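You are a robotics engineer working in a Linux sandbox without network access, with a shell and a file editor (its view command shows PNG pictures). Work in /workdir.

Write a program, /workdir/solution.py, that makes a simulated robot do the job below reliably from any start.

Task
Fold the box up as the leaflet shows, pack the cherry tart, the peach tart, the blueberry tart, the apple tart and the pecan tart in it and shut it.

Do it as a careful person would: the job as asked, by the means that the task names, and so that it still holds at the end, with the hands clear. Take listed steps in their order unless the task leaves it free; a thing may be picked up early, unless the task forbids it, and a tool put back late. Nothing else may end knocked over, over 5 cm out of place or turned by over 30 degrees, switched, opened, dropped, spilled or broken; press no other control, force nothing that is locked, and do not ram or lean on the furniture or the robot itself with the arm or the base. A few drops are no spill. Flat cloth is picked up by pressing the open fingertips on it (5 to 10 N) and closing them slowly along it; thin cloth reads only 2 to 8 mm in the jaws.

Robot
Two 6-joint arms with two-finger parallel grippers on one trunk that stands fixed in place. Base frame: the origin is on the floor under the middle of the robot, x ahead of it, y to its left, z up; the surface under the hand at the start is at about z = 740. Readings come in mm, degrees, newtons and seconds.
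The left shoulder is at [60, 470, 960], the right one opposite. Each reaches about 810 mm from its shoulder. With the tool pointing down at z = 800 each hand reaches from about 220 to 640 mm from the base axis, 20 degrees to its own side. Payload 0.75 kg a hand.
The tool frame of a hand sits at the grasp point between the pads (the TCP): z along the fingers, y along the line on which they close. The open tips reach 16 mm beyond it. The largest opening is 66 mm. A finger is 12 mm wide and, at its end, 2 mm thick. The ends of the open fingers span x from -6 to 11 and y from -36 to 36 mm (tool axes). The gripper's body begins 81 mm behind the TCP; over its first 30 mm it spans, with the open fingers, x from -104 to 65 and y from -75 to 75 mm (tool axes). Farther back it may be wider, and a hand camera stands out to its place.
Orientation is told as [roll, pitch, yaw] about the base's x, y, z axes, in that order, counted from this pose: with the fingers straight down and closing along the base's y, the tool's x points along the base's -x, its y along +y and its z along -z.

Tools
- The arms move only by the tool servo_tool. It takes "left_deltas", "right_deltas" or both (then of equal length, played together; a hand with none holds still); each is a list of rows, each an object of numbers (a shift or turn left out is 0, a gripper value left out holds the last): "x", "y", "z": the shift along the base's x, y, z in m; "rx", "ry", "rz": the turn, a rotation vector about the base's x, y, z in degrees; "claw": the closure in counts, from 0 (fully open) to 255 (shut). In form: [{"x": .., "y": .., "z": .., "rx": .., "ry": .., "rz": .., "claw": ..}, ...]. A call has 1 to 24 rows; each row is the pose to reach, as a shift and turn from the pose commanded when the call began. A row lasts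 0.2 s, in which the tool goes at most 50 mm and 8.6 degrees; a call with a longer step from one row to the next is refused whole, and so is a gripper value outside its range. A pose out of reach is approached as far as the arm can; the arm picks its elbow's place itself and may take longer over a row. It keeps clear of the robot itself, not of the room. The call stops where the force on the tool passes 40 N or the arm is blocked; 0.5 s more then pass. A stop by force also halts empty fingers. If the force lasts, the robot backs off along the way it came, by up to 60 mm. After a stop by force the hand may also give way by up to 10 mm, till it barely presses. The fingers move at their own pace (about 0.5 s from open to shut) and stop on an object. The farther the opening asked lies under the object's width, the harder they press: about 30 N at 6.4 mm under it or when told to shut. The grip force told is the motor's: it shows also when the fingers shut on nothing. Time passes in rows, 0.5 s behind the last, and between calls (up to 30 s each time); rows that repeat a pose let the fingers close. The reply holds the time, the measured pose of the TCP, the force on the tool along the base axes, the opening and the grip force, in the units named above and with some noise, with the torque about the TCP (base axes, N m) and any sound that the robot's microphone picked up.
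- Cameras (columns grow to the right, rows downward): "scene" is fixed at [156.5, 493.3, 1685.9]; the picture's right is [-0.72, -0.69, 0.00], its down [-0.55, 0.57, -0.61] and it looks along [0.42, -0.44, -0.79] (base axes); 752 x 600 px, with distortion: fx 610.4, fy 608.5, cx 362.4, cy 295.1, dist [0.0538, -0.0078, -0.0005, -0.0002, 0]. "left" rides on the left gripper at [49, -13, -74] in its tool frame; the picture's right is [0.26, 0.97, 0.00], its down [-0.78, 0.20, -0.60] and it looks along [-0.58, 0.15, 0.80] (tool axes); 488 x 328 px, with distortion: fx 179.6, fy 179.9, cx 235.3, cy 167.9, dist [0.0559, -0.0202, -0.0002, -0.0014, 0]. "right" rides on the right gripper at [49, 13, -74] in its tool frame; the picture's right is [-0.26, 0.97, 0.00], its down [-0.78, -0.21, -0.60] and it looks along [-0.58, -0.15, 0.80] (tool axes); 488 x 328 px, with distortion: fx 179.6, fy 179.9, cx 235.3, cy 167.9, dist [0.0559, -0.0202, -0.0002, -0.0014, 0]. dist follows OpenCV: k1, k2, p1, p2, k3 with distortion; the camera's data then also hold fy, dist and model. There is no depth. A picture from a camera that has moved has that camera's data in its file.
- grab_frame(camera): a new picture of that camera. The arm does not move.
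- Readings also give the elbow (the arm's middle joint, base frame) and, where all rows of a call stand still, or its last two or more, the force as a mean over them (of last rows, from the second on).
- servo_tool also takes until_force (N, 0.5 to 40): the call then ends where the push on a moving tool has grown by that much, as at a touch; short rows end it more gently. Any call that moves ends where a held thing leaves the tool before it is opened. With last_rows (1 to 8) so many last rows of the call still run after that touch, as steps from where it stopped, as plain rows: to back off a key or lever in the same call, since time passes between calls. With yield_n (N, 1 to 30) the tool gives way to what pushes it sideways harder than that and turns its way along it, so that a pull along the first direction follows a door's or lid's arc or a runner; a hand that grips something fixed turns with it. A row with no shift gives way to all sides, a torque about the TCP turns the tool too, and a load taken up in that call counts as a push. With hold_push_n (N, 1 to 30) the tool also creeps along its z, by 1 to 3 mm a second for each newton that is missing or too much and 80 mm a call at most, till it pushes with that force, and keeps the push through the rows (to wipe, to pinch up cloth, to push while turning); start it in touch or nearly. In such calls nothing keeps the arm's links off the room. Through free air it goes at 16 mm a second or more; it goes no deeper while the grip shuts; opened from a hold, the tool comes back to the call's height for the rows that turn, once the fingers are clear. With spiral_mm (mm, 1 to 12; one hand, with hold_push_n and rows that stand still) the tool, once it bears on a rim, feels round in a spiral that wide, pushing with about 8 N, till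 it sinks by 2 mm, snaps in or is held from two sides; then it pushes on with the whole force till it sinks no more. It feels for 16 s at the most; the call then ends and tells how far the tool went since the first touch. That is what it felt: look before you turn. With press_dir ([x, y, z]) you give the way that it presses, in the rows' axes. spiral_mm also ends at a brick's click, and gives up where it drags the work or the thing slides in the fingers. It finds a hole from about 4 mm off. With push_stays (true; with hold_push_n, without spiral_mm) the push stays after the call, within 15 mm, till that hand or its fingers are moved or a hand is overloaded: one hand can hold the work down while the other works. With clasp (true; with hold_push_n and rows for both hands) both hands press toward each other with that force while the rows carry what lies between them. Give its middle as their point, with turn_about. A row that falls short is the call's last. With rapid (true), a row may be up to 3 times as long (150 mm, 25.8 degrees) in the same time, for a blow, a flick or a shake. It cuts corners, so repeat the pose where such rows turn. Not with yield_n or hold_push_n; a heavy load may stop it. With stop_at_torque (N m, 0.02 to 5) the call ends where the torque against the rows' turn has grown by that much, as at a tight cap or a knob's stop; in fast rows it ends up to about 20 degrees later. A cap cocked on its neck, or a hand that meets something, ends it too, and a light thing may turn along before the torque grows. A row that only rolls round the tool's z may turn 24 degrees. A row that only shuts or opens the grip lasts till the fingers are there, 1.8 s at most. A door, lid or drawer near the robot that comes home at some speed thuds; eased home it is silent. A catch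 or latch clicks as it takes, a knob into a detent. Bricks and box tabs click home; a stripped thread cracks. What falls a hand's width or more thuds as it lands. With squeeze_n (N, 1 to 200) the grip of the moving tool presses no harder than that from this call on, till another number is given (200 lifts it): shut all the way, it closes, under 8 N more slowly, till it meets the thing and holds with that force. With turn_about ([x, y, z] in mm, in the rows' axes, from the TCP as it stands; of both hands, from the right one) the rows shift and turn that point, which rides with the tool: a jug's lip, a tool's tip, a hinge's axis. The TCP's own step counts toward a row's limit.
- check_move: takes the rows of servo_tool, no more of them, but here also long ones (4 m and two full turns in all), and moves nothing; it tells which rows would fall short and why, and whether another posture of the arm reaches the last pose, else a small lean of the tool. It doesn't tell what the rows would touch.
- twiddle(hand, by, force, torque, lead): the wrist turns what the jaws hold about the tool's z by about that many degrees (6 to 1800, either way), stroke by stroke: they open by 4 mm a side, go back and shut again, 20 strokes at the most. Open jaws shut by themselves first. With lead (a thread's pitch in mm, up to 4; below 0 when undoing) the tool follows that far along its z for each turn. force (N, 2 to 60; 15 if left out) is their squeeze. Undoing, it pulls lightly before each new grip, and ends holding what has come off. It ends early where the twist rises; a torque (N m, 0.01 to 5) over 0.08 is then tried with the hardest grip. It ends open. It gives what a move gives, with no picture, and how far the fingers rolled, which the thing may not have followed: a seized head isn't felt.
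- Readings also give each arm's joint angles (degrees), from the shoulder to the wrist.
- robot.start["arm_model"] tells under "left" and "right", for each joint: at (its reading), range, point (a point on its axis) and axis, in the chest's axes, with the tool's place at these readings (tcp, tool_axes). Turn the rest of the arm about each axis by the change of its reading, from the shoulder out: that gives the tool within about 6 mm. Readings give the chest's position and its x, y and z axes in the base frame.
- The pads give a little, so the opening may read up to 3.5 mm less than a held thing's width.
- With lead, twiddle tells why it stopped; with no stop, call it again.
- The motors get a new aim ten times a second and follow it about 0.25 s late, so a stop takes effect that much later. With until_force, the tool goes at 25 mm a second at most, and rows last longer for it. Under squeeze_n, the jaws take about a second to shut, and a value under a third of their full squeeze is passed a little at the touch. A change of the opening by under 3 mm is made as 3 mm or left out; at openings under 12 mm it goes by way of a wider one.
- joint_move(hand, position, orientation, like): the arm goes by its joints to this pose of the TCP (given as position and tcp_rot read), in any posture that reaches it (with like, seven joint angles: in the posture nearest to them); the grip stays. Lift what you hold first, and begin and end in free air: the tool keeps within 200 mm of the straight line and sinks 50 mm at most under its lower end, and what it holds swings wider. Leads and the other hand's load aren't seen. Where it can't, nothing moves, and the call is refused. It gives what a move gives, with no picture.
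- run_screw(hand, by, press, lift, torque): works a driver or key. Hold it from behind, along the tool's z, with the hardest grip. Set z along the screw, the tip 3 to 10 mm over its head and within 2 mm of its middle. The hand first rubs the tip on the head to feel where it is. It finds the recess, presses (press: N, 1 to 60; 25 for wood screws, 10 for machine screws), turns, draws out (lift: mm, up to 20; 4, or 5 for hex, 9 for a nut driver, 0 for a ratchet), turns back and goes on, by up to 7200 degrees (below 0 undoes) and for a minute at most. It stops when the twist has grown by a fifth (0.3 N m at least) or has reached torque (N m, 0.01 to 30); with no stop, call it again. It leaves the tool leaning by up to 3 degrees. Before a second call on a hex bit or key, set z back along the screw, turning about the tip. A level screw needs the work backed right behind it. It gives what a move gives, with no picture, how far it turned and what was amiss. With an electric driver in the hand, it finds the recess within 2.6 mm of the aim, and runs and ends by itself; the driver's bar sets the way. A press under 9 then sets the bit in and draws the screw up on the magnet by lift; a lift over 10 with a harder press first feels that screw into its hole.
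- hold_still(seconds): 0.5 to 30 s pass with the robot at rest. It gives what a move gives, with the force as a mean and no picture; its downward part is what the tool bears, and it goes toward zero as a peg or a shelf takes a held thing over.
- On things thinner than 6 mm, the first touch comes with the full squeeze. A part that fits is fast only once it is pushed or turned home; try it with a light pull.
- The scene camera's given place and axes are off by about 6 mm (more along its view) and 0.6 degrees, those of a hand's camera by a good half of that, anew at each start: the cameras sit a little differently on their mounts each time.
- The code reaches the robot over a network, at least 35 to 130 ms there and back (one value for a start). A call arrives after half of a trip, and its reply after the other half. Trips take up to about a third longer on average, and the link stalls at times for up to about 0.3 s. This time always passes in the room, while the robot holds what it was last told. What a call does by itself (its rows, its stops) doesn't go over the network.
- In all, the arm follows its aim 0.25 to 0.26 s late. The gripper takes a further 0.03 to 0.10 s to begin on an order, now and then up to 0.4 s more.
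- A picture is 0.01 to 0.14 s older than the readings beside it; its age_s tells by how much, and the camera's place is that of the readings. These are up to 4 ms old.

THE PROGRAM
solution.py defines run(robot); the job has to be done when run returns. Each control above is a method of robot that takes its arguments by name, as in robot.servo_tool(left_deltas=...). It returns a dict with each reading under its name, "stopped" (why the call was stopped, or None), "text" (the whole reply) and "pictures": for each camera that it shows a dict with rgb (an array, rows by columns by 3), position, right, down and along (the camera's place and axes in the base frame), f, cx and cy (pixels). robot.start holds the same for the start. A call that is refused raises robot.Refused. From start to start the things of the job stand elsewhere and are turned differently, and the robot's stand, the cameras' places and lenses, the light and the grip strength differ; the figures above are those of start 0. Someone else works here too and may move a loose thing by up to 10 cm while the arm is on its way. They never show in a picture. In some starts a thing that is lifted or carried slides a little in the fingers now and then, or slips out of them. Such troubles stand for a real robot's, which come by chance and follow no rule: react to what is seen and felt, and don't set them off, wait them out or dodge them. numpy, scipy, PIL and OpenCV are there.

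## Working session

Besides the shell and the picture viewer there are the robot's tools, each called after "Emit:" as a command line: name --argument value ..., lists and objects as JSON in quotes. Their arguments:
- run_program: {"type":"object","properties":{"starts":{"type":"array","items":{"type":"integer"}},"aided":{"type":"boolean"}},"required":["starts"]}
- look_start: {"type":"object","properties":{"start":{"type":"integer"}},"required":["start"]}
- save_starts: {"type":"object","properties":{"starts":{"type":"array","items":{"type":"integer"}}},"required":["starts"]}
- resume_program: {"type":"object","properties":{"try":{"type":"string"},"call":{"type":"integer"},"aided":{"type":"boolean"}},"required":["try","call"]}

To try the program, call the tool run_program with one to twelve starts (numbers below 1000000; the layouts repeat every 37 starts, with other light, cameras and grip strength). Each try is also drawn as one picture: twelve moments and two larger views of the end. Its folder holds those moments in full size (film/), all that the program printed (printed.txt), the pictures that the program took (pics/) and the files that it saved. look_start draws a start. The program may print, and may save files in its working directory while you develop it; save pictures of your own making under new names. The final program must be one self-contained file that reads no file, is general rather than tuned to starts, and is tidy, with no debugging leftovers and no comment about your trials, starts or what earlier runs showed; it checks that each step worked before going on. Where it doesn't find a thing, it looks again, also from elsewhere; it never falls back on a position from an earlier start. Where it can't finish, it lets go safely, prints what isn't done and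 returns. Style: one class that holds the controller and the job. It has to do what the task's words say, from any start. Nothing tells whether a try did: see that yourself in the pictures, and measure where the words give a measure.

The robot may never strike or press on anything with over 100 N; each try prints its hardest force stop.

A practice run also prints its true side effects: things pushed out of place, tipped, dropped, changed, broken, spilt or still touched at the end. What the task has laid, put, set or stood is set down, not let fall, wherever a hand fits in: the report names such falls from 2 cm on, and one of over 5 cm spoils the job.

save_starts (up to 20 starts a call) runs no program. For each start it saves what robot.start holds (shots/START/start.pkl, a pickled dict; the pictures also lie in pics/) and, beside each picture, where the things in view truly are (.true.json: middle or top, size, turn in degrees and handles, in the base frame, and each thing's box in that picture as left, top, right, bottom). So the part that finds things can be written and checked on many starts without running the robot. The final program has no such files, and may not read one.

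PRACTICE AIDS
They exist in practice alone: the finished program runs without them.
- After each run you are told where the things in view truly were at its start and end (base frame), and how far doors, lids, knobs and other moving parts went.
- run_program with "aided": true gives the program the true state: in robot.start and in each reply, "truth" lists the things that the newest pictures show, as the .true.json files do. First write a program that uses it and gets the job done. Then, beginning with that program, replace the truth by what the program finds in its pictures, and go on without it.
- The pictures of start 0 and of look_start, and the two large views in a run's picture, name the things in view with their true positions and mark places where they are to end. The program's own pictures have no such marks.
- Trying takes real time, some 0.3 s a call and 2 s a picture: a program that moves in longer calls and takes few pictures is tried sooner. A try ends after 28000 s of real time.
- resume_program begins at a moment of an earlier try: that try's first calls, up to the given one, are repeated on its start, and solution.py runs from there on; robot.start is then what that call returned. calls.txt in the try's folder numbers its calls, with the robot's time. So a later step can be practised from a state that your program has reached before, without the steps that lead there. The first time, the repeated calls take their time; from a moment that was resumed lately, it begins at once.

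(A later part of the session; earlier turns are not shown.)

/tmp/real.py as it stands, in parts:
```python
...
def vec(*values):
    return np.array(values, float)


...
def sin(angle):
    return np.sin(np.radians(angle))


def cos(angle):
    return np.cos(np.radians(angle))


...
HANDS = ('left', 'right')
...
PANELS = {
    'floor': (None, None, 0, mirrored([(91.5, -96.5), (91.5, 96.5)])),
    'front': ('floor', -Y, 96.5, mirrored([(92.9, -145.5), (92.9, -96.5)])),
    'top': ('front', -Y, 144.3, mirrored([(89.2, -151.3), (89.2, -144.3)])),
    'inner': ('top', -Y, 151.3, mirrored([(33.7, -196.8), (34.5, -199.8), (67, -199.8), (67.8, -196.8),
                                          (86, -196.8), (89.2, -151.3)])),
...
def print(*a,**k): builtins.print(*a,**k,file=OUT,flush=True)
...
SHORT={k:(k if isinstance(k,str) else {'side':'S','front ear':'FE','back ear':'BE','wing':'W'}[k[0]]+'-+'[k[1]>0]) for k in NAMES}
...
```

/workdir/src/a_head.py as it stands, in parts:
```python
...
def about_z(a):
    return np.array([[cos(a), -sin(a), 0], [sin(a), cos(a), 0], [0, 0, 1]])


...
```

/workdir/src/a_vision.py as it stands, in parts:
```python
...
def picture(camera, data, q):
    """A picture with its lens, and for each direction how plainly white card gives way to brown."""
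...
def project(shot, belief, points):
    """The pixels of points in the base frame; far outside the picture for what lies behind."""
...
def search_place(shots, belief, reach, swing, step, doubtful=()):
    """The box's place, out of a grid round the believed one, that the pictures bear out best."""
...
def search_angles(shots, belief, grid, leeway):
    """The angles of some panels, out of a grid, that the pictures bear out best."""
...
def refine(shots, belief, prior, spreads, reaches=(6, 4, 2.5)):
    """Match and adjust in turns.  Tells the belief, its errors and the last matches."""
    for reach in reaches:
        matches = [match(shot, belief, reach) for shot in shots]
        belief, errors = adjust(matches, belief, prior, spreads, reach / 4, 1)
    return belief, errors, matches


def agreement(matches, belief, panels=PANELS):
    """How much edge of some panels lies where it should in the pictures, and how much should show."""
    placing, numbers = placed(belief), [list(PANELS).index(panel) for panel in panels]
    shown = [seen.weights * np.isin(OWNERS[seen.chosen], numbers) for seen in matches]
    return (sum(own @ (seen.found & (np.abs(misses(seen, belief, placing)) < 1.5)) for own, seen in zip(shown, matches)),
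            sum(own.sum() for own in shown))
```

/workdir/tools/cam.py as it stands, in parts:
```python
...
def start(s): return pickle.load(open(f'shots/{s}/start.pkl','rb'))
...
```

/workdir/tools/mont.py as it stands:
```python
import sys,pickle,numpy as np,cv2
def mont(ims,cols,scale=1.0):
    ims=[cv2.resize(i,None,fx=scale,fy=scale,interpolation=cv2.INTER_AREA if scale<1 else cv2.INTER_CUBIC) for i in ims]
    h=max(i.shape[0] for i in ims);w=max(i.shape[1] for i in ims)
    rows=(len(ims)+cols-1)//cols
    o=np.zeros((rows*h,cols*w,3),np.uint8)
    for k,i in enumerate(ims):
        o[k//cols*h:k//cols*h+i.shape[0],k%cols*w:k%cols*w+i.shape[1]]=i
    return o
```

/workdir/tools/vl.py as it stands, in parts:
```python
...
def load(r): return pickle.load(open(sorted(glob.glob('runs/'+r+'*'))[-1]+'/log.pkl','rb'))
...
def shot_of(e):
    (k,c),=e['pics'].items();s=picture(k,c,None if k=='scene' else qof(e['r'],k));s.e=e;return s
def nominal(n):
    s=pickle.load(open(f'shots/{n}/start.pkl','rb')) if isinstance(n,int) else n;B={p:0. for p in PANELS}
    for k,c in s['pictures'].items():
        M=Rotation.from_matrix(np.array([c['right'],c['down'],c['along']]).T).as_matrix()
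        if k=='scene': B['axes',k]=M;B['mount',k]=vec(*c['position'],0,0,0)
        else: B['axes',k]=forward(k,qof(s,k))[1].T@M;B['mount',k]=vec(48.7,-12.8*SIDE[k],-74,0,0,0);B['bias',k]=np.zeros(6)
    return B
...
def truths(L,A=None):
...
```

```bash
cd /workdir; cat tools/dry.py; cat tools/rs.py tools/o.sh tools/pv.py; cat dev/f4.py; cat runs/057*/out.txt | head -60
```

```text
"dry run of solution.py on an ideal robot: reach, row limits, clearances"
import sys,pickle,os,numpy as np
src=open('/workdir/solution.py').read();st=int(sys.argv[1]) if len(sys.argv)>1 else 16
start=pickle.load(open(f'/workdir/shots/{st}/start.pkl','rb'))
os.makedirs('/tmp/dry',exist_ok=True);os.chdir('/tmp/dry');G={};exec(compile(src,'solution.py','exec'),G);globals().update({k:v for k,v in G.items() if k not in('print','run')})
from scipy.spatial import cKDTree
def boxpts(lo,hi,d=12):
    ax=[np.linspace(a,b,max(2,int((b-a)/d)+2)) for a,b in zip(lo,hi)];P=np.stack(np.meshgrid(*ax),-1).reshape(-1,3)
    return P[((P==lo)|(P==hi)).any(1)]
def handpts(h,op):
    P=[boxpts((-32,-75,-115),(32,75,-78)),boxpts((-25,-25,-200),(25,25,-115)),boxpts((-112,-25,-125),(-60,25,-80)),boxpts((-60,-15,-140),(-25,15,-110)),boxpts((38,-12-13*SIDE[h],-95),(65,12-13*SIDE[h],-72))]
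    for s in (-1,1):
        for t in np.linspace(0,1,14):
            for x in (-2-16*t,3,8+20*t):
                for y in (0,2+26*t): P.append([[x,s*(op/2+y),16-75*t]])
    return np.vstack(P)
class Mock:
    Refused=RuntimeError
    def __init__(s):
        s.start=start;s.q={h:np.delete(vec(*start[h+'_joint angles']),2) for h in HANDS};s.c={h:forward(h,s.q[h]-slack(h,s.q[h])[0]) for h in HANDS};s.op={h:66 for h in HANDS};s.t=0;s.n=0
        if 'STATE' in G:
            S_=unplain(STATE)
            for h in HANDS: s.q[h]=S_['arms'][h]['q'];s.c[h]=S_['arms'][h]['command'];s.op[h]=S_['arms'][h]['opening']
    def rep(s):
        r=dict(stopped=None,text='',time_s=round(s.t,1),pictures={},truth=[])
        for h in HANDS:
            q=s.q[h];p,R=forward(h,q)
            r.update({h+'_joint angles':list(np.insert(q,2,0)),h+'_position':list(p),h+'_tcp_rot':list(Rotation.from_matrix(R@DOWN).as_euler('xyz',degrees=True)),h+'_force':[0,0,0],h+'_opening':s.op[h],h+'_grasp_force':0})
        return r
    def chk(s):
        W={};m=lambda k,v:s.worst.__setitem__(k,min(s.worst.get(k,999),round(v)))
        for h in HANDS:
            qa=inverse(h,*s.c[h],s.q[h]);sag,f=slack(h,qa);q=np.clip(s.q[h],qa+sag-f,qa+sag+f);s.q[h]=q
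            p,R,P,_=chain(h,q);R=R@about_z(-SIDE[h]*6);loc=handpts(h,s.op[h]);w=loc@R.T+p;W[h]=np.vstack([w,np.linspace(P[2],P[3],20)])
            m('z'+h[0],w[loc[:,2]<-50,2].min()-740);m('m'+h[0],min((qa-JOINT_MIN).min(),(JOINT_MAX-qa).min()));m('w'+h[0],abs(qa[4]));m('beam'+h[0],np.maximum(w[:,0]-165,w[:,2]-875).min())
        m('gap',cKDTree(W['left']).query(W['right'])[0].min())
    def done(s):
        lim=dict(z=int(os.environ.get('ZL',5)),m=2,w=12,b=5,g=25);w={k:v for k,v in s.worst.items() if v<lim[k[0]]}
        if w and w!=getattr(s,'pw',0):
            import traceback;fr=[f for f in traceback.extract_stack() if f.filename=='solution.py' and f.name not in('call','send','play','move','swing','travel','<genexpr>','anchor','run','attempt','follow','steps')]
            print(s.n,w,fr[-1].name,':',src.split('\n')[fr[-1].lineno-1].strip()[:90])
        s.pw=w;return s.rep()
    def joint_move(s,hand,position,orientation,like=None):
        s.n+=1;s.worst={};s.c[hand]=(vec(*position),Rotation.from_euler('xyz',orientation,degrees=True).as_matrix()@DOWN);s.q[hand]=np.delete(vec(*like),2);s.chk();s.t+=1;return s.done()
    def servo_tool(s,left_deltas=None,right_deltas=None,**kw):
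        s.n+=1;s.worst={};c0=dict(s.c);D={h:d for h,d in (('left',left_deltas),('right',right_deltas)) if d}
        for i in range(len(list(D.values())[0])):
            for h,d in D.items():
                g=lambda *k:vec(*[d[i].get(x,0) for x in k]);new=(c0[h][0]+1000*g('x','y','z'),turn(g('rx','ry','rz'))@c0[h][1])
                if np.linalg.norm(new[0]-s.c[h][0])>50 or np.linalg.norm(rotvec(new[1]@s.c[h][1].T))>8.6: print(s.n,'ROW TOO LONG',h,i)
                s.c[h]=new
                if 'claw' in d[i]: s.op[h]=66*(1-d[i]['claw']/255)
            s.chk();s.t+=.2
        s.t+=.6;return s.done()
    def hold_still(s,seconds): s.n+=1;s.t+=seconds;return s.rep()
    def grab_frame(s,camera): s.n+=1;return dict(pictures={},truth=[],text='')
m=Mock();G['run'](m);print('calls',m.n,'time',round(m.t))
if os.path.exists('out.txt'):
    t=open('out.txt').read()
    if 'EXC' in t: print(t[t.index('EXC'):])
"rs.py run n : write dev/state.py with the controller's state at picture call n (numbered as in out.txt)"
import sys,glob,pickle,base64,zlib,re
run=sorted(glob.glob('runs/'+sys.argv[1]+'*'))[-1];L=pickle.load(open(run+'/log.pkl','rb'));n=int(sys.argv[2]);e=L[n-1];assert e['kind']=='pic'
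total=len([l for l in open(run+'/calls.txt') if re.match(r'\s*\d',l)])
import numpy as np
def plain(o):
    if isinstance(o,np.ndarray): return ('A',o.tolist())
    if isinstance(o,dict): return {k:plain(v) for k,v in o.items()}
    if isinstance(o,(tuple,list)): return ('T',[plain(v) for v in o])
    return o.item() if isinstance(o,np.generic) else o
S=plain(dict(arms=e['arms'],frame=e['frame'],angles=e['angles'],r={k:v for k,v in e['r'].items() if k.startswith(('left','right','time','stopped'))},extra=e.get('extra',{})))
open('dev/state.py','w').write('STATE='+repr(S)+'\n');print(run.split('/')[-1],'call',total-len(L)+n)
#!/bin/bash
# o.sh [run] : dev output without the tray's angles
cd /workdir; cat $(ls -d runs/$1*|tail -1)/out.txt | sed -E 's/ (S|FE|BE)[-+]=(8[4-9]|9[0-3])//g; s/ (front|top|inner)=(8[7-9]|9[0-2])//g'
import sys,glob,cv2,pickle,os;sys.path.insert(0,'tools')
from mont import mont
# usage: pv.py n1 n2 ... [r=run] [s=scale] [c=cols] [crop=x,y,w,h]
a=sys.argv[1:];kw=dict(x.split('=') for x in a if '=' in x);a=[x for x in a if '=' not in x]
run=sorted(glob.glob('runs/'+kw.get('r','')+'*'))[-1]
if os.path.exists('v/a.png'): os.remove('v/a.png')
L=pickle.load(open(run+'/log.pkl','rb'));ims=[]
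if not a: a=[str(i+1) for i,e in enumerate(L) if e['pics'] and kw.get('cam','') in list(e['pics'])[0]]
for n in a:
    (k,c),=L[int(n)-1]['pics'].items();im=c['rgb'][:,:,::-1].copy()
    if k=='scene':
        if 'crop' in kw: x,y,w,h=map(int,kw['crop'].split(','));im=im[y:y+h,x:x+w]
        im=cv2.resize(im,None,fx=328/im.shape[0],fy=328/im.shape[0],interpolation=cv2.INTER_CUBIC if im.shape[0]<328 else cv2.INTER_AREA)
    else: im=cv2.rotate(im,cv2.ROTATE_180)
    cv2.putText(im,n,(5,20),0,.6,(0,0,255),2);ims.append(im)
cv2.imwrite('v/a.png',mont(ims,int(kw.get('c',3)),float(kw.get('s',1))))
class E(S):
    def go(s):
        s.restore();s.angles.update(back=30,lid=0)
        s.swing_lid();s.tuck_flap();s.wait(30);s.peek('left');s.peek('scene')
run=dev(E)
[12 l swing_lid] (0.9 4.9 -0.1) tilt 9 front=89 top=89 back=76 lid=4 flap=54 BE-=88 W-=90 BE+=89 W+=86
#13 r  goal [ -0.    8.3 101.4] err [-2.   1.2  0.6] F [5 4 3] op 0.0
[14 l swing_lid] (-0.6 -3.7 -0.3) front=89 top=89 back=90 lid=59 flap=54 S-=89 BE-=90 W-=90 W+=88
[18 l tuck_flap] (0.0 0.7 -0.1) front=89 top=89 back=90 lid=68 flap=57 S-=89 BE-=90 W-=90 W+=88
[21 r tuck_flap] (0.0 0.0 0.0) front=89 top=89 back=90 lid=68 flap=57 S-=89 BE-=90 W-=90 BE+=90 W+=88
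#23 l  goal [  0.  -50.7 102.8] err [0.9 1.8 1.4] F [-1 -3  4] op 33.9
#23 r  goal [ -0. 100.  40.] err [-0.  -1.4 -0.9] F [3 9 2] op 0.0
[24 l tuck_flap] (1.5 -0.7 0.3) front=89 top=89 back=90 lid=72 flap=118 S-=89 BE-=90 W-=90 BE+=90 W+=88
#25 l  goal [  0.  -58.4  70.7] err [2.  3.1 4.5] F [ 1 -5  8] op 36.5
#25 r  goal [ -1.  100.7  40. ] err [ 0.6 -2.5 -1. ] F [4 7 2] op 0.0
[26 l tuck_flap] (1.9 -1.4 1.1) front=90 top=89 back=90 lid=83 flap=117 S-=89 BE-=90 W-=90 BE+=90 W+=88
[28 l tuck_flap] (1.0 -6.7 -0.3) front=89 top=89 inner=90 back=87 lid=86 flap=90 S-=89 BE-=89 W-=90 BE+=89
#31 l  goal [  0.  -61.5  52. ] err [ 2.2 -4.9 -7.3] F [0 1 6] op 60.2
[32 l tuck_flap] (2.1 -4.9 0.4) front=89 top=89 inner=90 back=88 lid=94 flap=86 BE-=90 W-=90 BE+=90
[36 l tuck_flap] (-0.1 -1.0 0.0) front=89 top=89 inner=90 back=88 lid=94 flap=85 BE-=90 W-=90 BE+=89
[41 l tuck_flap] (0.1 0.1 -0.1) front=89 top=89 back=88 lid=94 flap=85 S-=90 BE-=90 W-=90 BE+=89 W+=88
[42 s ] (-0.0 0.1 0.1) front=89 top=89 back=88 lid=94 S-=90 W-=90 S+=90 W+=88
[44 l ] (0.0 0.0 0.0) front=89 top=89 back=88 lid=94 S-=90 W-=90 S+=90 W+=88
[45 s ] (0.0 0.0 0.0) front=89 top=89 back=88 lid=94 S-=90 W-=90 S+=90 W+=88
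time 679.9 calls 45
```

View /workdir/start0/pics/000_scene.png

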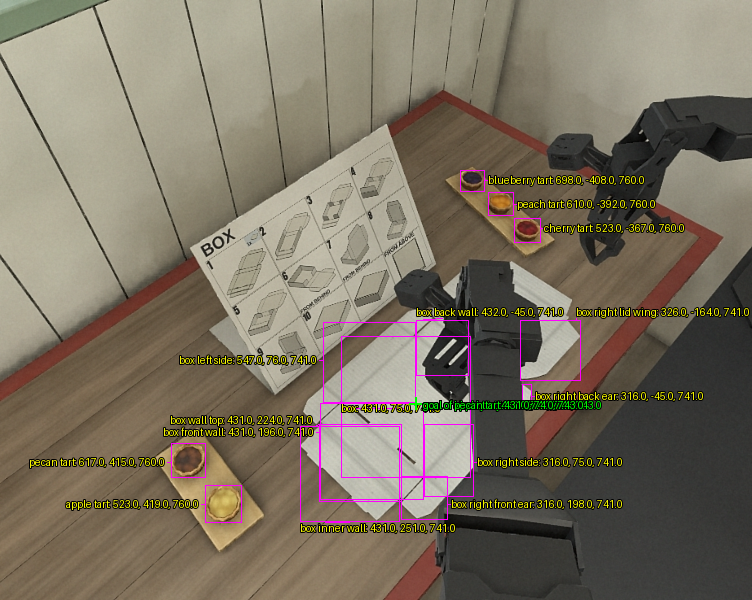

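```bash
cd /workdir; cat > /tmp/leaf.py <<'EOF'
exec(open('tools/vl.py').read())
from scipy.optimize import least_squares
def sc(n):
    s=pickle.load(open(f'shots/{n}/start.pkl','rb'));return picture('scene',s['pictures']['scene'],None),nominal(s)
sh,B=sc(0)
px=vec((275,393),(437,265),(388,125),(192,245))
def corners(x):
    c=vec(x[0],x[1],740);R=about_z(x[2]);w,h,l=x[3:6]
    return c+vec((0,w/2,0),(0,-w/2,0),(h*sin(l),-w/2,h*cos(l)),(h*sin(l),w/2,h*cos(l)))@R.T
r=least_squares(lambda x:(project(sh,B,corners(x))-px).ravel(),vec(600,50,0,400,280,20));print(r.x,r.fun)
x0=r.x;sift=cv2.SIFT_create(contrastThreshold=0.02)
def feat(sh,mask=None):
    g=cv2.resize(cv2.cvtColor(sh.rgb.astype(np.uint8),cv2.COLOR_RGB2GRAY),None,fx=2,fy=2,interpolation=cv2.INTER_CUBIC);k,d=sift.detectAndCompute(g,mask);return (vec(*[p.pt for p in k])+.5)/2-.5,d
m=np.zeros((1200,1504),np.uint8);cv2.fillPoly(m,[(px*2).astype(np.int32)],255);p0,d0=feat(sh,m)
out={}
for n in range(37):
    s,b=sc(n);p,d=feat(s);M=[a for a,c in cv2.BFMatcher().knnMatch(d0,d,k=2) if a.distance<.85*c.distance]
    H,ok=cv2.findHomography(p0[[a.queryIdx for a in M]],p[[a.trainIdx for a in M]],cv2.RANSAC,2.5)
    q=cv2.perspectiveTransform(px[None],H)[0]
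    r=least_squares(lambda x:(project(s,b,corners(np.r_[x,x0[3:]]))-q).ravel(),x0[:3]);C=corners(np.r_[r.x,x0[3:]]);out[n]=C
    print(n,ok.sum(),r.x.round(),np.abs(r.fun).max().round(),C[:2,:2].round().tolist())
pickle.dump(out,open('v/leaf.pkl','wb'))
EOF
python3 /tmp/leaf.py; cat tools/lay.py
```

```text
[613.3   13.89  -2.4  421.54 301.81  30.18] [ 0.16 -0.19 -0.06  0.13  0.09 -0.07 -0.18  0.13]
0 2740 [613.  14.  -2.] 0.0 [[622.0, 224.0], [604.0, -197.0]]
1 134 [691.  10.  20.] 2.0 [[620.0, 208.0], [762.0, -188.0]]
2 54 [714. 102.  -6.] 2.0 [[734.0, 312.0], [693.0, -107.0]]
3 419 [688.  94. -21.] 3.0 [[763.0, 291.0], [613.0, -103.0]]
4 200 [629. -51. -10.] 3.0 [[664.0, 157.0], [594.0, -259.0]]
5 207 [668.  34.  -1.] 4.0 [[672.0, 245.0], [663.0, -176.0]]
6 275 [703.  46.  -9.] 1.0 [[736.0, 255.0], [670.0, -162.0]]
7 110 [641.  45.   5.] 1.0 [[623.0, 255.0], [658.0, -165.0]]
8 215 [687.   1.  -2.] 3.0 [[694.0, 212.0], [681.0, -210.0]]
9 408 [668.  30.  13.] 1.0 [[620.0, 235.0], [716.0, -175.0]]
10 198 [ 716. -124.   -3.] 1.0 [[728.0, 86.0], [705.0, -334.0]]
11 378 [690.  95.  -0.] 1.0 [[692.0, 306.0], [689.0, -115.0]]
12 87 [693. -14.   2.] 2.0 [[684.0, 197.0], [702.0, -224.0]]
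13 214 [ 697. -230.  -14.] 2.0 [[746.0, -25.0], [647.0, -435.0]]
14 208 [680. 146.   4.] 3.0 [[664.0, 356.0], [695.0, -64.0]]
15 270 [667.  27. -12.] 2.0 [[712.0, 232.0], [621.0, -179.0]]
16 230 [725. -37.  -4.] 2.0 [[741.0, 173.0], [708.0, -248.0]]
17 241 [ 793. -179.   15.] 2.0 [[738.0, 24.0], [848.0, -382.0]]
18 43 [649. 142.   7.] 1.0 [[624.0, 352.0], [674.0, -67.0]]
19 77 [715. -87.   6.] 2.0 [[692.0, 122.0], [739.0, -297.0]]
20 72 [777. -38.  11.] 1.0 [[738.0, 169.0], [816.0, -245.0]]
21 323 [675. -16.  -3.] 2.0 [[685.0, 195.0], [665.0, -226.0]]
22 147 [643. -64.   9.] 1.0 [[611.0, 145.0], [675.0, -272.0]]
23 218 [599. 185.   3.] 1.0 [[588.0, 395.0], [610.0, -25.0]]
24 118 [727. -62.  15.] 1.0 [[673.0, 142.0], [782.0, -266.0]]
25 228 [672. 127. -17.] 2.0 [[732.0, 329.0], [612.0, -75.0]]
26 221 [ 758. -168.    2.] 3.0 [[752.0, 42.0], [765.0, -379.0]]
27 111 [608. -76.   1.] 3.0 [[604.0, 135.0], [612.0, -286.0]]
28 121 [679. -79.   7.] 1.0 [[654.0, 130.0], [705.0, -288.0]]
29 322 [636. -43. -10.] 2.0 [[673.0, 165.0], [600.0, -250.0]]
30 94 [ 653. -121.    5.] 5.0 [[634.0, 89.0], [672.0, -331.0]]
31 76 [ 660. -116.    9.] 2.0 [[628.0, 92.0], [692.0, -325.0]]
32 271 [689. 194.   3.] 0.0 [[679.0, 404.0], [699.0, -17.0]]
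33 83 [640.  49.   7.] 1.0 [[615.0, 258.0], [665.0, -160.0]]
34 143 [ 709. -165.   -2.] 4.0 [[716.0, 46.0], [703.0, -375.0]]
35 58 [724.  66. -16.] 1.0 [[782.0, 269.0], [666.0, -136.0]]
36 267 [ 679. -109.  -12.] 1.0 [[723.0, 97.0], [636.0, -316.0]]
import json,glob,numpy as np
def layouts():
    out={}
    for n in range(37):
        T={}
        for f in glob.glob(f'/workdir/shots/{n}/pics/*.true.json'):
            for t in json.load(open(f))['things']: T[t['name']]=t
        out[n]=T
    return out
if __name__=='__main__':
    for n,T in layouts().items():
        b=T.get('box');f=lambda k:'%4d,%4d'%tuple(T[k+' tart']['centre'][:2]) if k+' tart' in T else '    ?    '
        print(n,'box %d %d %d'%(*b['centre'][:2],b['yaw']%360),'|',*[f(k) for k in('cherry','peach','blueberry')],'|',f('apple'),f('pecan'))
```

```bash
cd /workdir
cat >> src/a_vision.py <<'EOF'


def track(shots, prior, panels, wide):
    """The belief that new pictures give of the box's place and of some panels; None if they leave a doubt."""
    belief, _ = search_place(shots, prior, *((120, 40, 8) if wide else (15, 5, 3)), panels)
    for panel in panels if wide else ():
        chain = [own for own in panels if panel in (own, PANELS[own][0])][:2]
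        belief = search_angles(shots, belief, {own: np.arange(-20.0, 121, 10) for own in chain}, 7)
    for panel in panels:
        belief = search_angles(shots, belief, {panel: belief[panel] + vec(0, -4, 4, -8, 8, -12, 12)}, 3)
    spreads = {panel: 10 if panel in panels else 2 for panel in PANELS if panel in panels or prior[panel]}
    spreads['box'] = vec(10, 10, 4)
    for shot in shots:
        spreads.update({('bias', shot.camera): vec(0.05, 0.08, 0.1, 0.1, 0.15, 0.2)} if shot.camera in HANDS else
                       {('mount', shot.camera): vec(1, 1, 1, 0.05, 0.05, 0.05)})
    belief, errors, matches = refine(shots, belief, belief, spreads, (8, 6, 4, 2.5))
    return belief, errors, matches
EOF
cat > /tmp/t1.py <<'EOF'
exec(open('tools/vl.py').read())
cal=pickle.load(open('v/cal16.pkl','rb'));cal=cal[0] if isinstance(cal,tuple) else cal
import re
A=None
for run in ('049','051','052','057'):
    L=load(run);tags={int(m[1]):m[2] for m in re.finditer(r'^\[(\d+) \w (\w*)\]',open(sorted(glob.glob('runs/'+run+'*'))[-1]+'/out.txt').read(),re.M)}
    print(run,len(L),' '.join(f'{n}{list(L[n-1]["pics"])[0][0]}:{t}' for n,t in tags.items()))
EOF
python3 /tmp/t1.py
```

```text
049 251 1s: 2l: 3r: 19r:go 25r:sides 40l:lift_ear 54l:start_side 66l:overfold_side 69l:overfold_side 71l:overfold_side 77r:sides 93l:lift_ear 107l:start_side 119l:overfold_side 122l:overfold_side 124l:overfold_side 130l:fold_ear 132l:fold_ear 138l:fold_ear 140l:fold_ear 150l:ears 156r:fold_ear 158r:fold_ear 164r:fold_ear 166r:fold_ear 174r:slip_beneath 188r:slip_beneath 191l:raise_front 197l:roll_front 199l:roll_front 201l:roll_front 204l:roll_front 207l:roll_front 214l:roll_front 216l:roll_front 218l:roll_front 221l:roll_front 224l:roll_front 232l:slip_beneath 246l:slip_beneath 248r:raise_back 250r:raise_back
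051 27 11l:roll_front 13l:roll_front 15l:roll_front 18l:roll_front 21l:roll_front 27l:roll_front
052 116 6l:go 14l:slip_beneath 28l:slip_beneath 30r:raise_back 32r:raise_back 36r:raise_back 41r:fold_wing 42s: 46r:fold_wing 47s: 51r:squeeze_wing 52s: 55r:squeeze_wing 56s: 59r:squeeze_wing 60s: 67l:lid 72r:take 73s: 79r:fold_wing 80s: 84r:fold_wing 85s: 88r:squeeze_wing 89s: 94r:squeeze_wing 95s: 98r:squeeze_wing 99s: 104r:take 105s: 110r:fold_flap 111s: 115r:lid 116s:
057 45 12l:swing_lid 14l:swing_lid 18l:tuck_flap 21r:tuck_flap 24l:tuck_flap 26l:tuck_flap 28l:tuck_flap 32l:tuck_flap 36l:tuck_flap 41l:tuck_flap 42s: 44l: 45s:
```

```bash
cd /workdir; cat > /tmp/t2.py <<'EOF'
exec(open('tools/vl.py').read())
cal=pickle.load(open('v/cal16.pkl','rb'));cal=cal[0] if isinstance(cal,tuple) else cal
wide=len(sys.argv)>1
S=lambda k:('side',k);FE=lambda k:('front ear',k);BE=lambda k:('back ear',k);W=lambda k:('wing',k)
T={'049':{19:[],25:[],40:[FE(-1)],54:[S(-1),FE(-1)],71:[S(-1),FE(-1),BE(-1)],93:[FE(1)],107:[S(1),FE(1)],124:[S(1),FE(1),BE(1)],132:[FE(-1)],140:[FE(1)],158:[BE(-1)],166:[BE(1)],174:[],188:[],191:['front'],207:['front','top','inner'],224:['front','top','inner'],232:[],246:[],248:['back','lid']},
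 '051':{21:['front','top','inner'],27:['front','top','inner']},
 '052':{46:['back','lid',W(1)],59:['back','lid',W(1)],67:[],72:['back','lid'],84:['back','lid',W(-1)],98:['back','lid',W(-1)],104:['back','lid'],115:['back','lid','flap']},
 '057':{14:['lid'],41:['back','lid']}}
rng=np.random.default_rng(0);A0=None;keep={}
for run,looks in T.items():
    L=load(run);tr=truths(L,{'049':None,'051':keep.get(('049',191)),'052':keep.get(('051',27)),'057':keep.get(('052',116))}[run])
    for n in tr: keep[run,n]={p:tr[n][p] for p in PANELS}
    for n,panels in looks.items():
        if wide and not panels: continue
        sh=[shot_of(L[n-1])]+([shot_of(L[n])] if n<len(L) and 'scene' in L[n]['pics'] else [])
        t=tr[n+len(sh)-1];t={k:(0. if k!='box' and abs(v)<.7 else v) for k,v in t.items()}
        pr={**cal,**t,'box':t['box']+rng.normal(size=3)*((25,25,6) if wide else (3,3,1))}
        for p in panels: pr[p]=t[p]+rng.uniform(-1,1)*(45 if wide else 10)
        t0=time.time();b,er,m=track(sh,pr,panels,wide);g,s=agreement(m,b)
        print(run,n,'%.1fs'%(time.time()-t0),'%.2f/%d'%(g/max(s,1),s),(b['box']-t['box']).round(1),er['box'].round(1),*['%s %.0f%+.0f±%.1f %d/%d'%(SHORT[p],t[p],b[p]-t[p],er[p],*agreement(m,b,[p])) for p in panels])
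EOF
python3 /tmp/t2.py
```

```text
049 19 0.1s 1.00/51 [-0.1  0.4  0.1] [1.7 2.8 0.4]
049 25 0.1s 0.98/59 [0.4 0.9 0.1] [1.3 2.  0.4]
049 40 0.1s 0.96/126 [1.2 1.8 0.4] [1.1 0.6 0.2] FE- 15-0±0.7 27/27
049 54 0.2s 0.96/103 [0.9 1.9 0. ] [1.2 0.6 0.3] S- 16+1±0.9 34/36 FE- 10-0±1.5 25/25
049 71 0.2s 0.94/86 [0.8 1.1 0.3] [1.5 0.8 0.3] S- 88+0±1.4 25/26 FE- -4+1±1.3 5/5 BE- -15-6±2.7 2/5
049 93 0.2s 0.96/226 [1.7 2.5 0.1] [1.  0.7 0.2] FE+ 12+1±0.8 17/18
049 107 0.2s 0.99/117 [2.1 2.4 0. ] [1.1 0.7 0.3] S+ 16-0±1.4 17/17 FE+ 11+1±0.9 15/15
049 124 0.2s 0.87/110 [1.8 2.8 0.3] [1.5 0.7 0.3] S+ 90-3±1.3 25/29 FE+ -17-2±4.4 2/2 BE+ -25-2±1.9 7/12
049 132 0.2s 0.90/110 [-1.  2. -0.] [1.1 0.8 0.3] FE- 88+1±0.8 33/39
049 140 0.2s 0.93/122 [0.1 1.3 0.4] [1.  0.6 0.3] FE+ 86-1±1.0 21/23
049 158 0.2s 0.75/105 [1.1 1.6 0.3] [1.7 1.5 0.6] BE- 85-2±0.9 29/39
049 166 0.2s 0.72/126 [1.7 1.8 0.3] [1.1 0.7 0.3] BE+ 89-2±1.1 18/22
049 174 0.2s 0.86/93 [0.7 2.2 0.4] [1.2 1.7 0.3]
049 188 0.2s 0.98/88 [1.2 1.4 0.2] [1.8 1.  0.6]
049 191 0.2s 0.99/133 [2.1 0.8 0.3] [1.7 1.7 0.2] front 90-0±1.7 17/17
049 207 0.2s 0.99/114 [0.6 1.7 0.2] [2.4 0.9 0.2] front 51+5±1.3 0/0 top 56-5±5.9 23/23 inner 35+6±4.7 73/74
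049 224 0.2s 0.11/52 [24.3 -8.8 -4.7] [5.7 9.  3.2] front 63+8±6.2 0/6 top 29-2±7.6 0/31 inner 92-3±7.6 5/6
049 232 0.2s 0.64/135 [0.2 5.5 0.4] [0.8 2.8 0.3]
049 246 0.2s 0.80/85 [-5.2 15.   0.1] [2.  0.6 0.4]
049 248 0.2s 0.76/186 [2.7 2.6 0.5] [1.4 1.  0.2] back 6+20±1.0 6/6 lid 4+8±1.2 1/4
051 21 0.2s 0.52/92 [ 1.1  6.  -0.5] [2.6 0.8 0.3] front 90+6±0.5 20/30 top 79+20±9.9 0/0 inner 100+4±9.9 5/10
051 27 0.2s 0.60/55 [ 2.3  4.1 -0.5] [2.5 4.2 0.5] front 90+4±4.8 6/14 top 80+9±10.0 0/0 inner 99+8±10.0 5/5
052 46 0.4s 0.62/420 [1.4 1.2 0.5] [1.1 0.7 0.2] back 35-0±1.4 14/17 lid -2-0±1.5 29/74 W+ 129-16±9.9 13/106
052 59 0.5s 0.80/266 [ 1.5 -0.8  0.4] [1.5 1.6 0.2] back 36-6±4.5 7/8 lid 0+6±5.6 34/40 W+ 150+16±9.6 14/14
052 67 0.2s 1.00/48 [0.2 2.9 1. ] [2.8 2.5 0.6]
052 72 0.4s 0.82/334 [0.8 1.4 0.2] [1.2 1.4 0.1] back 32-3±1.6 8/8 lid -1+3±1.9 33/35
052 84 0.5s 0.55/484 [1.5 1.6 0.1] [1.  0.8 0.1] back 34-4±1.5 16/18 lid -3+5±2.0 56/105 W- 127-18±9.5 4/87
052 98 0.5s 0.82/262 [0.4 0.3 0.5] [1.1 1.9 0.2] back 34+6±4.4 6/7 lid 0-6±5.5 61/66 W- 152+12±9.9 13/13
052 104 0.4s 0.76/319 [1.6 1.3 0.6] [1.7 1.8 0.2] back 36+8±4.2 6/8 lid 0-10±5.1 59/68
052 115 0.5s 0.91/239 [0.7 0.3 0.3] [1.2 1.  0.2] back 30-1±1.6 9/10 lid -1+0±2.1 7/8 flap 54+1±1.3 51/51
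057 14 0.2s 0.78/62 [-3.3  0.8  0.1] [3.5 1.  0.5] lid 59+0±1.7 0/1
057 41 0.4s 1.00/243 [1.3 0.1 0.4] [1.2 0.7 0.3] back 88+2±1.3 36/37 lid 94-1±1.6 81/81
```

```bash
cd /workdir; df -h . | tail -1; du -sh runs | tail -1; ls runs/058*/ runs/058*/pics | head -30; head -5 runs/058*/calls.txt | cut -c1-200; python3 tools/lay.py; cat runs/058*/out.txt | grep -v '^\[' | head -24
```

```text
/dev/vda        252G  2.7G   79G   4% /
1.2G	runs
runs/058_start16/:
calls.txt
film
film.png
log.pkl
out.txt
pics
printed.txt
solution.py

runs/058_start16/pics:
378_scene.json
378_scene.png
385_left.json
385_left.png
387_left.json
387_left.png
389_left.json
389_left.png
391_left.json
391_left.png
394_right.json
394_right.png
396_right.json
396_right.png
398_right.json
398_right.png
401_right.json
401_right.png
403_right.json
1 0.1 s grab_frame
2 0.2 s grab_frame
3 0.3 s grab_frame
4 1.2 s joint_move
5 3.6 s servo_tool
0 box 431 75 180 |  523,-367  610,-392  698,-408 |  523, 419  617, 415
1 box 390 73 147 |  405,-430  465,-362  518,-289 |  466, 507  553, 473
2 box 409 4 151 |  425,-386  514,-371  601,-348 |  510, 373  604, 370
3 box 401 148 143 |  445,-520  447,-430  440,-340 |  683, 447  598, 407
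4 box 361 -12 350 |  308,-324  397,-311  484,-289 |  308, 472  359, 551
5 box 420 98 184 |  381,-425  460,-383  535,-332 |  389, 559  295, 564
6 box 375 143 205 |  623,-452  547,-403  468,-361 |  392, 498  485, 513
7 box 464 -21 185 |  274,-467  350,-516  430,-558 |  498, 374  471, 284
8 box 432 175 172 |  541,-274  451,-287  364,-308 |  578, 480  487, 459
9 box 414 -105 15 |  547,-506  614,-445  674,-378 |  378, 399  471, 414
10 box 392 -23 148 |  326,-444  326,-534  336,-624 |  399, 405  350, 324
11 box 415 126 176 |  499,-315  447,-388  403,-467 |  424, 452  503, 504
12 box 364 -73 170 |  444,-499  533,-487  621,-467 |  441, 477  371, 414
13 box 397 -151 148 |  539,-484  477,-551  423,-622 |  453, 340  364, 309
14 box 428 88 176 |  621,-509  621,-419  612,-329 |  390, 517  347, 434
15 box 430 179 178 |  499,-377  418,-337  333,-306 |  433, 583  393, 498
16 box 349 18 176 |  596,-591  568,-506  531,-424 |  508, 412  471, 499
17 box 464 57 188 |  587,-413  506,-453  430,-501 |  487, 356  467, 448
18 box 474 28 159 |  329,-426  416,-401  500,-369 |  546, 442  627, 491
19 box 454 65 182 |  517,-561  480,-479  434,-401 |  501, 457  495, 551
20 box 437 105 150 |  517,-355  529,-444  549,-532 |  552, 497  483, 434
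21 box 476 32 183 |  409,-465  361,-541  321,-622 |  395, 391  328, 324
22 box 361 40 198 |  360,-645  334,-558  300,-475 |  409, 318  315, 320
23 box 323 91 199 |  565,-297  524,-378  492,-462 |  572, 489  479, 501
24 box 405 46 185 |  446,-450  516,-506  592,-556 |  485, 422  534, 502
25 box 412 113 144 |  633,-362  562,-417  496,-479 |  451, 450  527, 505
26 box 389 61 186 |  336,-574  417,-535  494,-488 |  534, 333  626, 350
27 box 376 97 153 |  307,-379  395,-399  484,-410 |  439, 479  355, 436
28 box 450 56 178 |  619,-432  529,-426  439,-429 |  552, 434  468, 476
29 box 393 125 176 |  396,-375  425,-460  462,-542 |  537, 389  619, 342
30 box 389 -100 0 |  343,-477  432,-493  522,-500 |  404, 372  314, 345
31 box 408 91 152 |  437,-537  474,-454  503,-369 |  486, 376  541, 453
32 box 330 70 159 |  516,-312  605,-298  692,-275 |  424, 415  335, 444
33 box 365 39 203 |  373,-398  461,-420  550,-434 |  439, 451  516, 505
34 box 474 -2 163 |  321,-443  410,-462  499,-472 |  501, 378  540, 292
35 box 478 -16 171 |  398,-526  488,-536  578,-536 |  331, 299  418, 336
36 box 450 120 171 |     ?         ?      407,-398 |  503, 494  488, 401
#26 r  goal [-159.5  600.4   20. ] err [ 2.  -0.2 -2.4] F [ 0 -1  2] op 66.0
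#28 r  goal [-159.5  600.4   20. ] err [ 2.2  0.9 -4.3] F [ 4 -1  2] op 44.9
in hand [-0.8  0.8  5.5] 1.8
#33 r  goal [ 0.  0. 80.] err [ 4.  -2.   2.1] F [-1 -1  2] op 44.5
in hand [ 2.3 -6.   3.9]
#35 r  goal [ 0.   0.  14.5] err [ 4.6 -0.8 -0.8] F [-1 -1  2] op 44.6
at [ 6.4 -6.  18. ]
left [ 6.4 -6.  13. ]
#46 r  goal [-135.5  514.2   20. ] err [-0.3  1.3 -0.9] F [0 0 2] op 65.5
#48 r  goal [-135.5  514.2   20. ] err [-0.1  1.9 -2.1] F [-1  0  2] op 47.2
in hand [0.5 0.1 2.7] 2.7
#53 r  goal [-38.  46.  80.] err [ 0.5 -0.7 -0.3] F [-1 -1  2] op 46.1
in hand [ 2.1 -3.3  1.3]
#55 r  goal [-38.   46.   14.5] err [ 2.6  0.3 -2.8] F [1 1 1] op 46.1
at [-33.3  43.9  13. ]
left [-33.3  43.9  13. ]
#66 r  goal [-102.4  430.6   20. ] err [ 0.3  1.7 -0.5] F [0 0 2] op 66.0
#68 r  goal [-102.4  430.6   20. ] err [ 1.   2.  -1.8] F [-1  0  2] op 46.4
in hand [-1.  -0.6  2.9] 1.5
#73 r  goal [38. 46. 80.] err [ 2.5 -1.1 -1. ] F [-1 -1  1] op 46.3
in hand [ 2.1 -4.5  2. ]
#75 r  goal [38.  46.  14.5] err [ 1.  -0.3 -0.9] F [-1 -2  2] op 46.3
at [41.6 40.4 16. ]
left [44.7 42.3 13. ]
```

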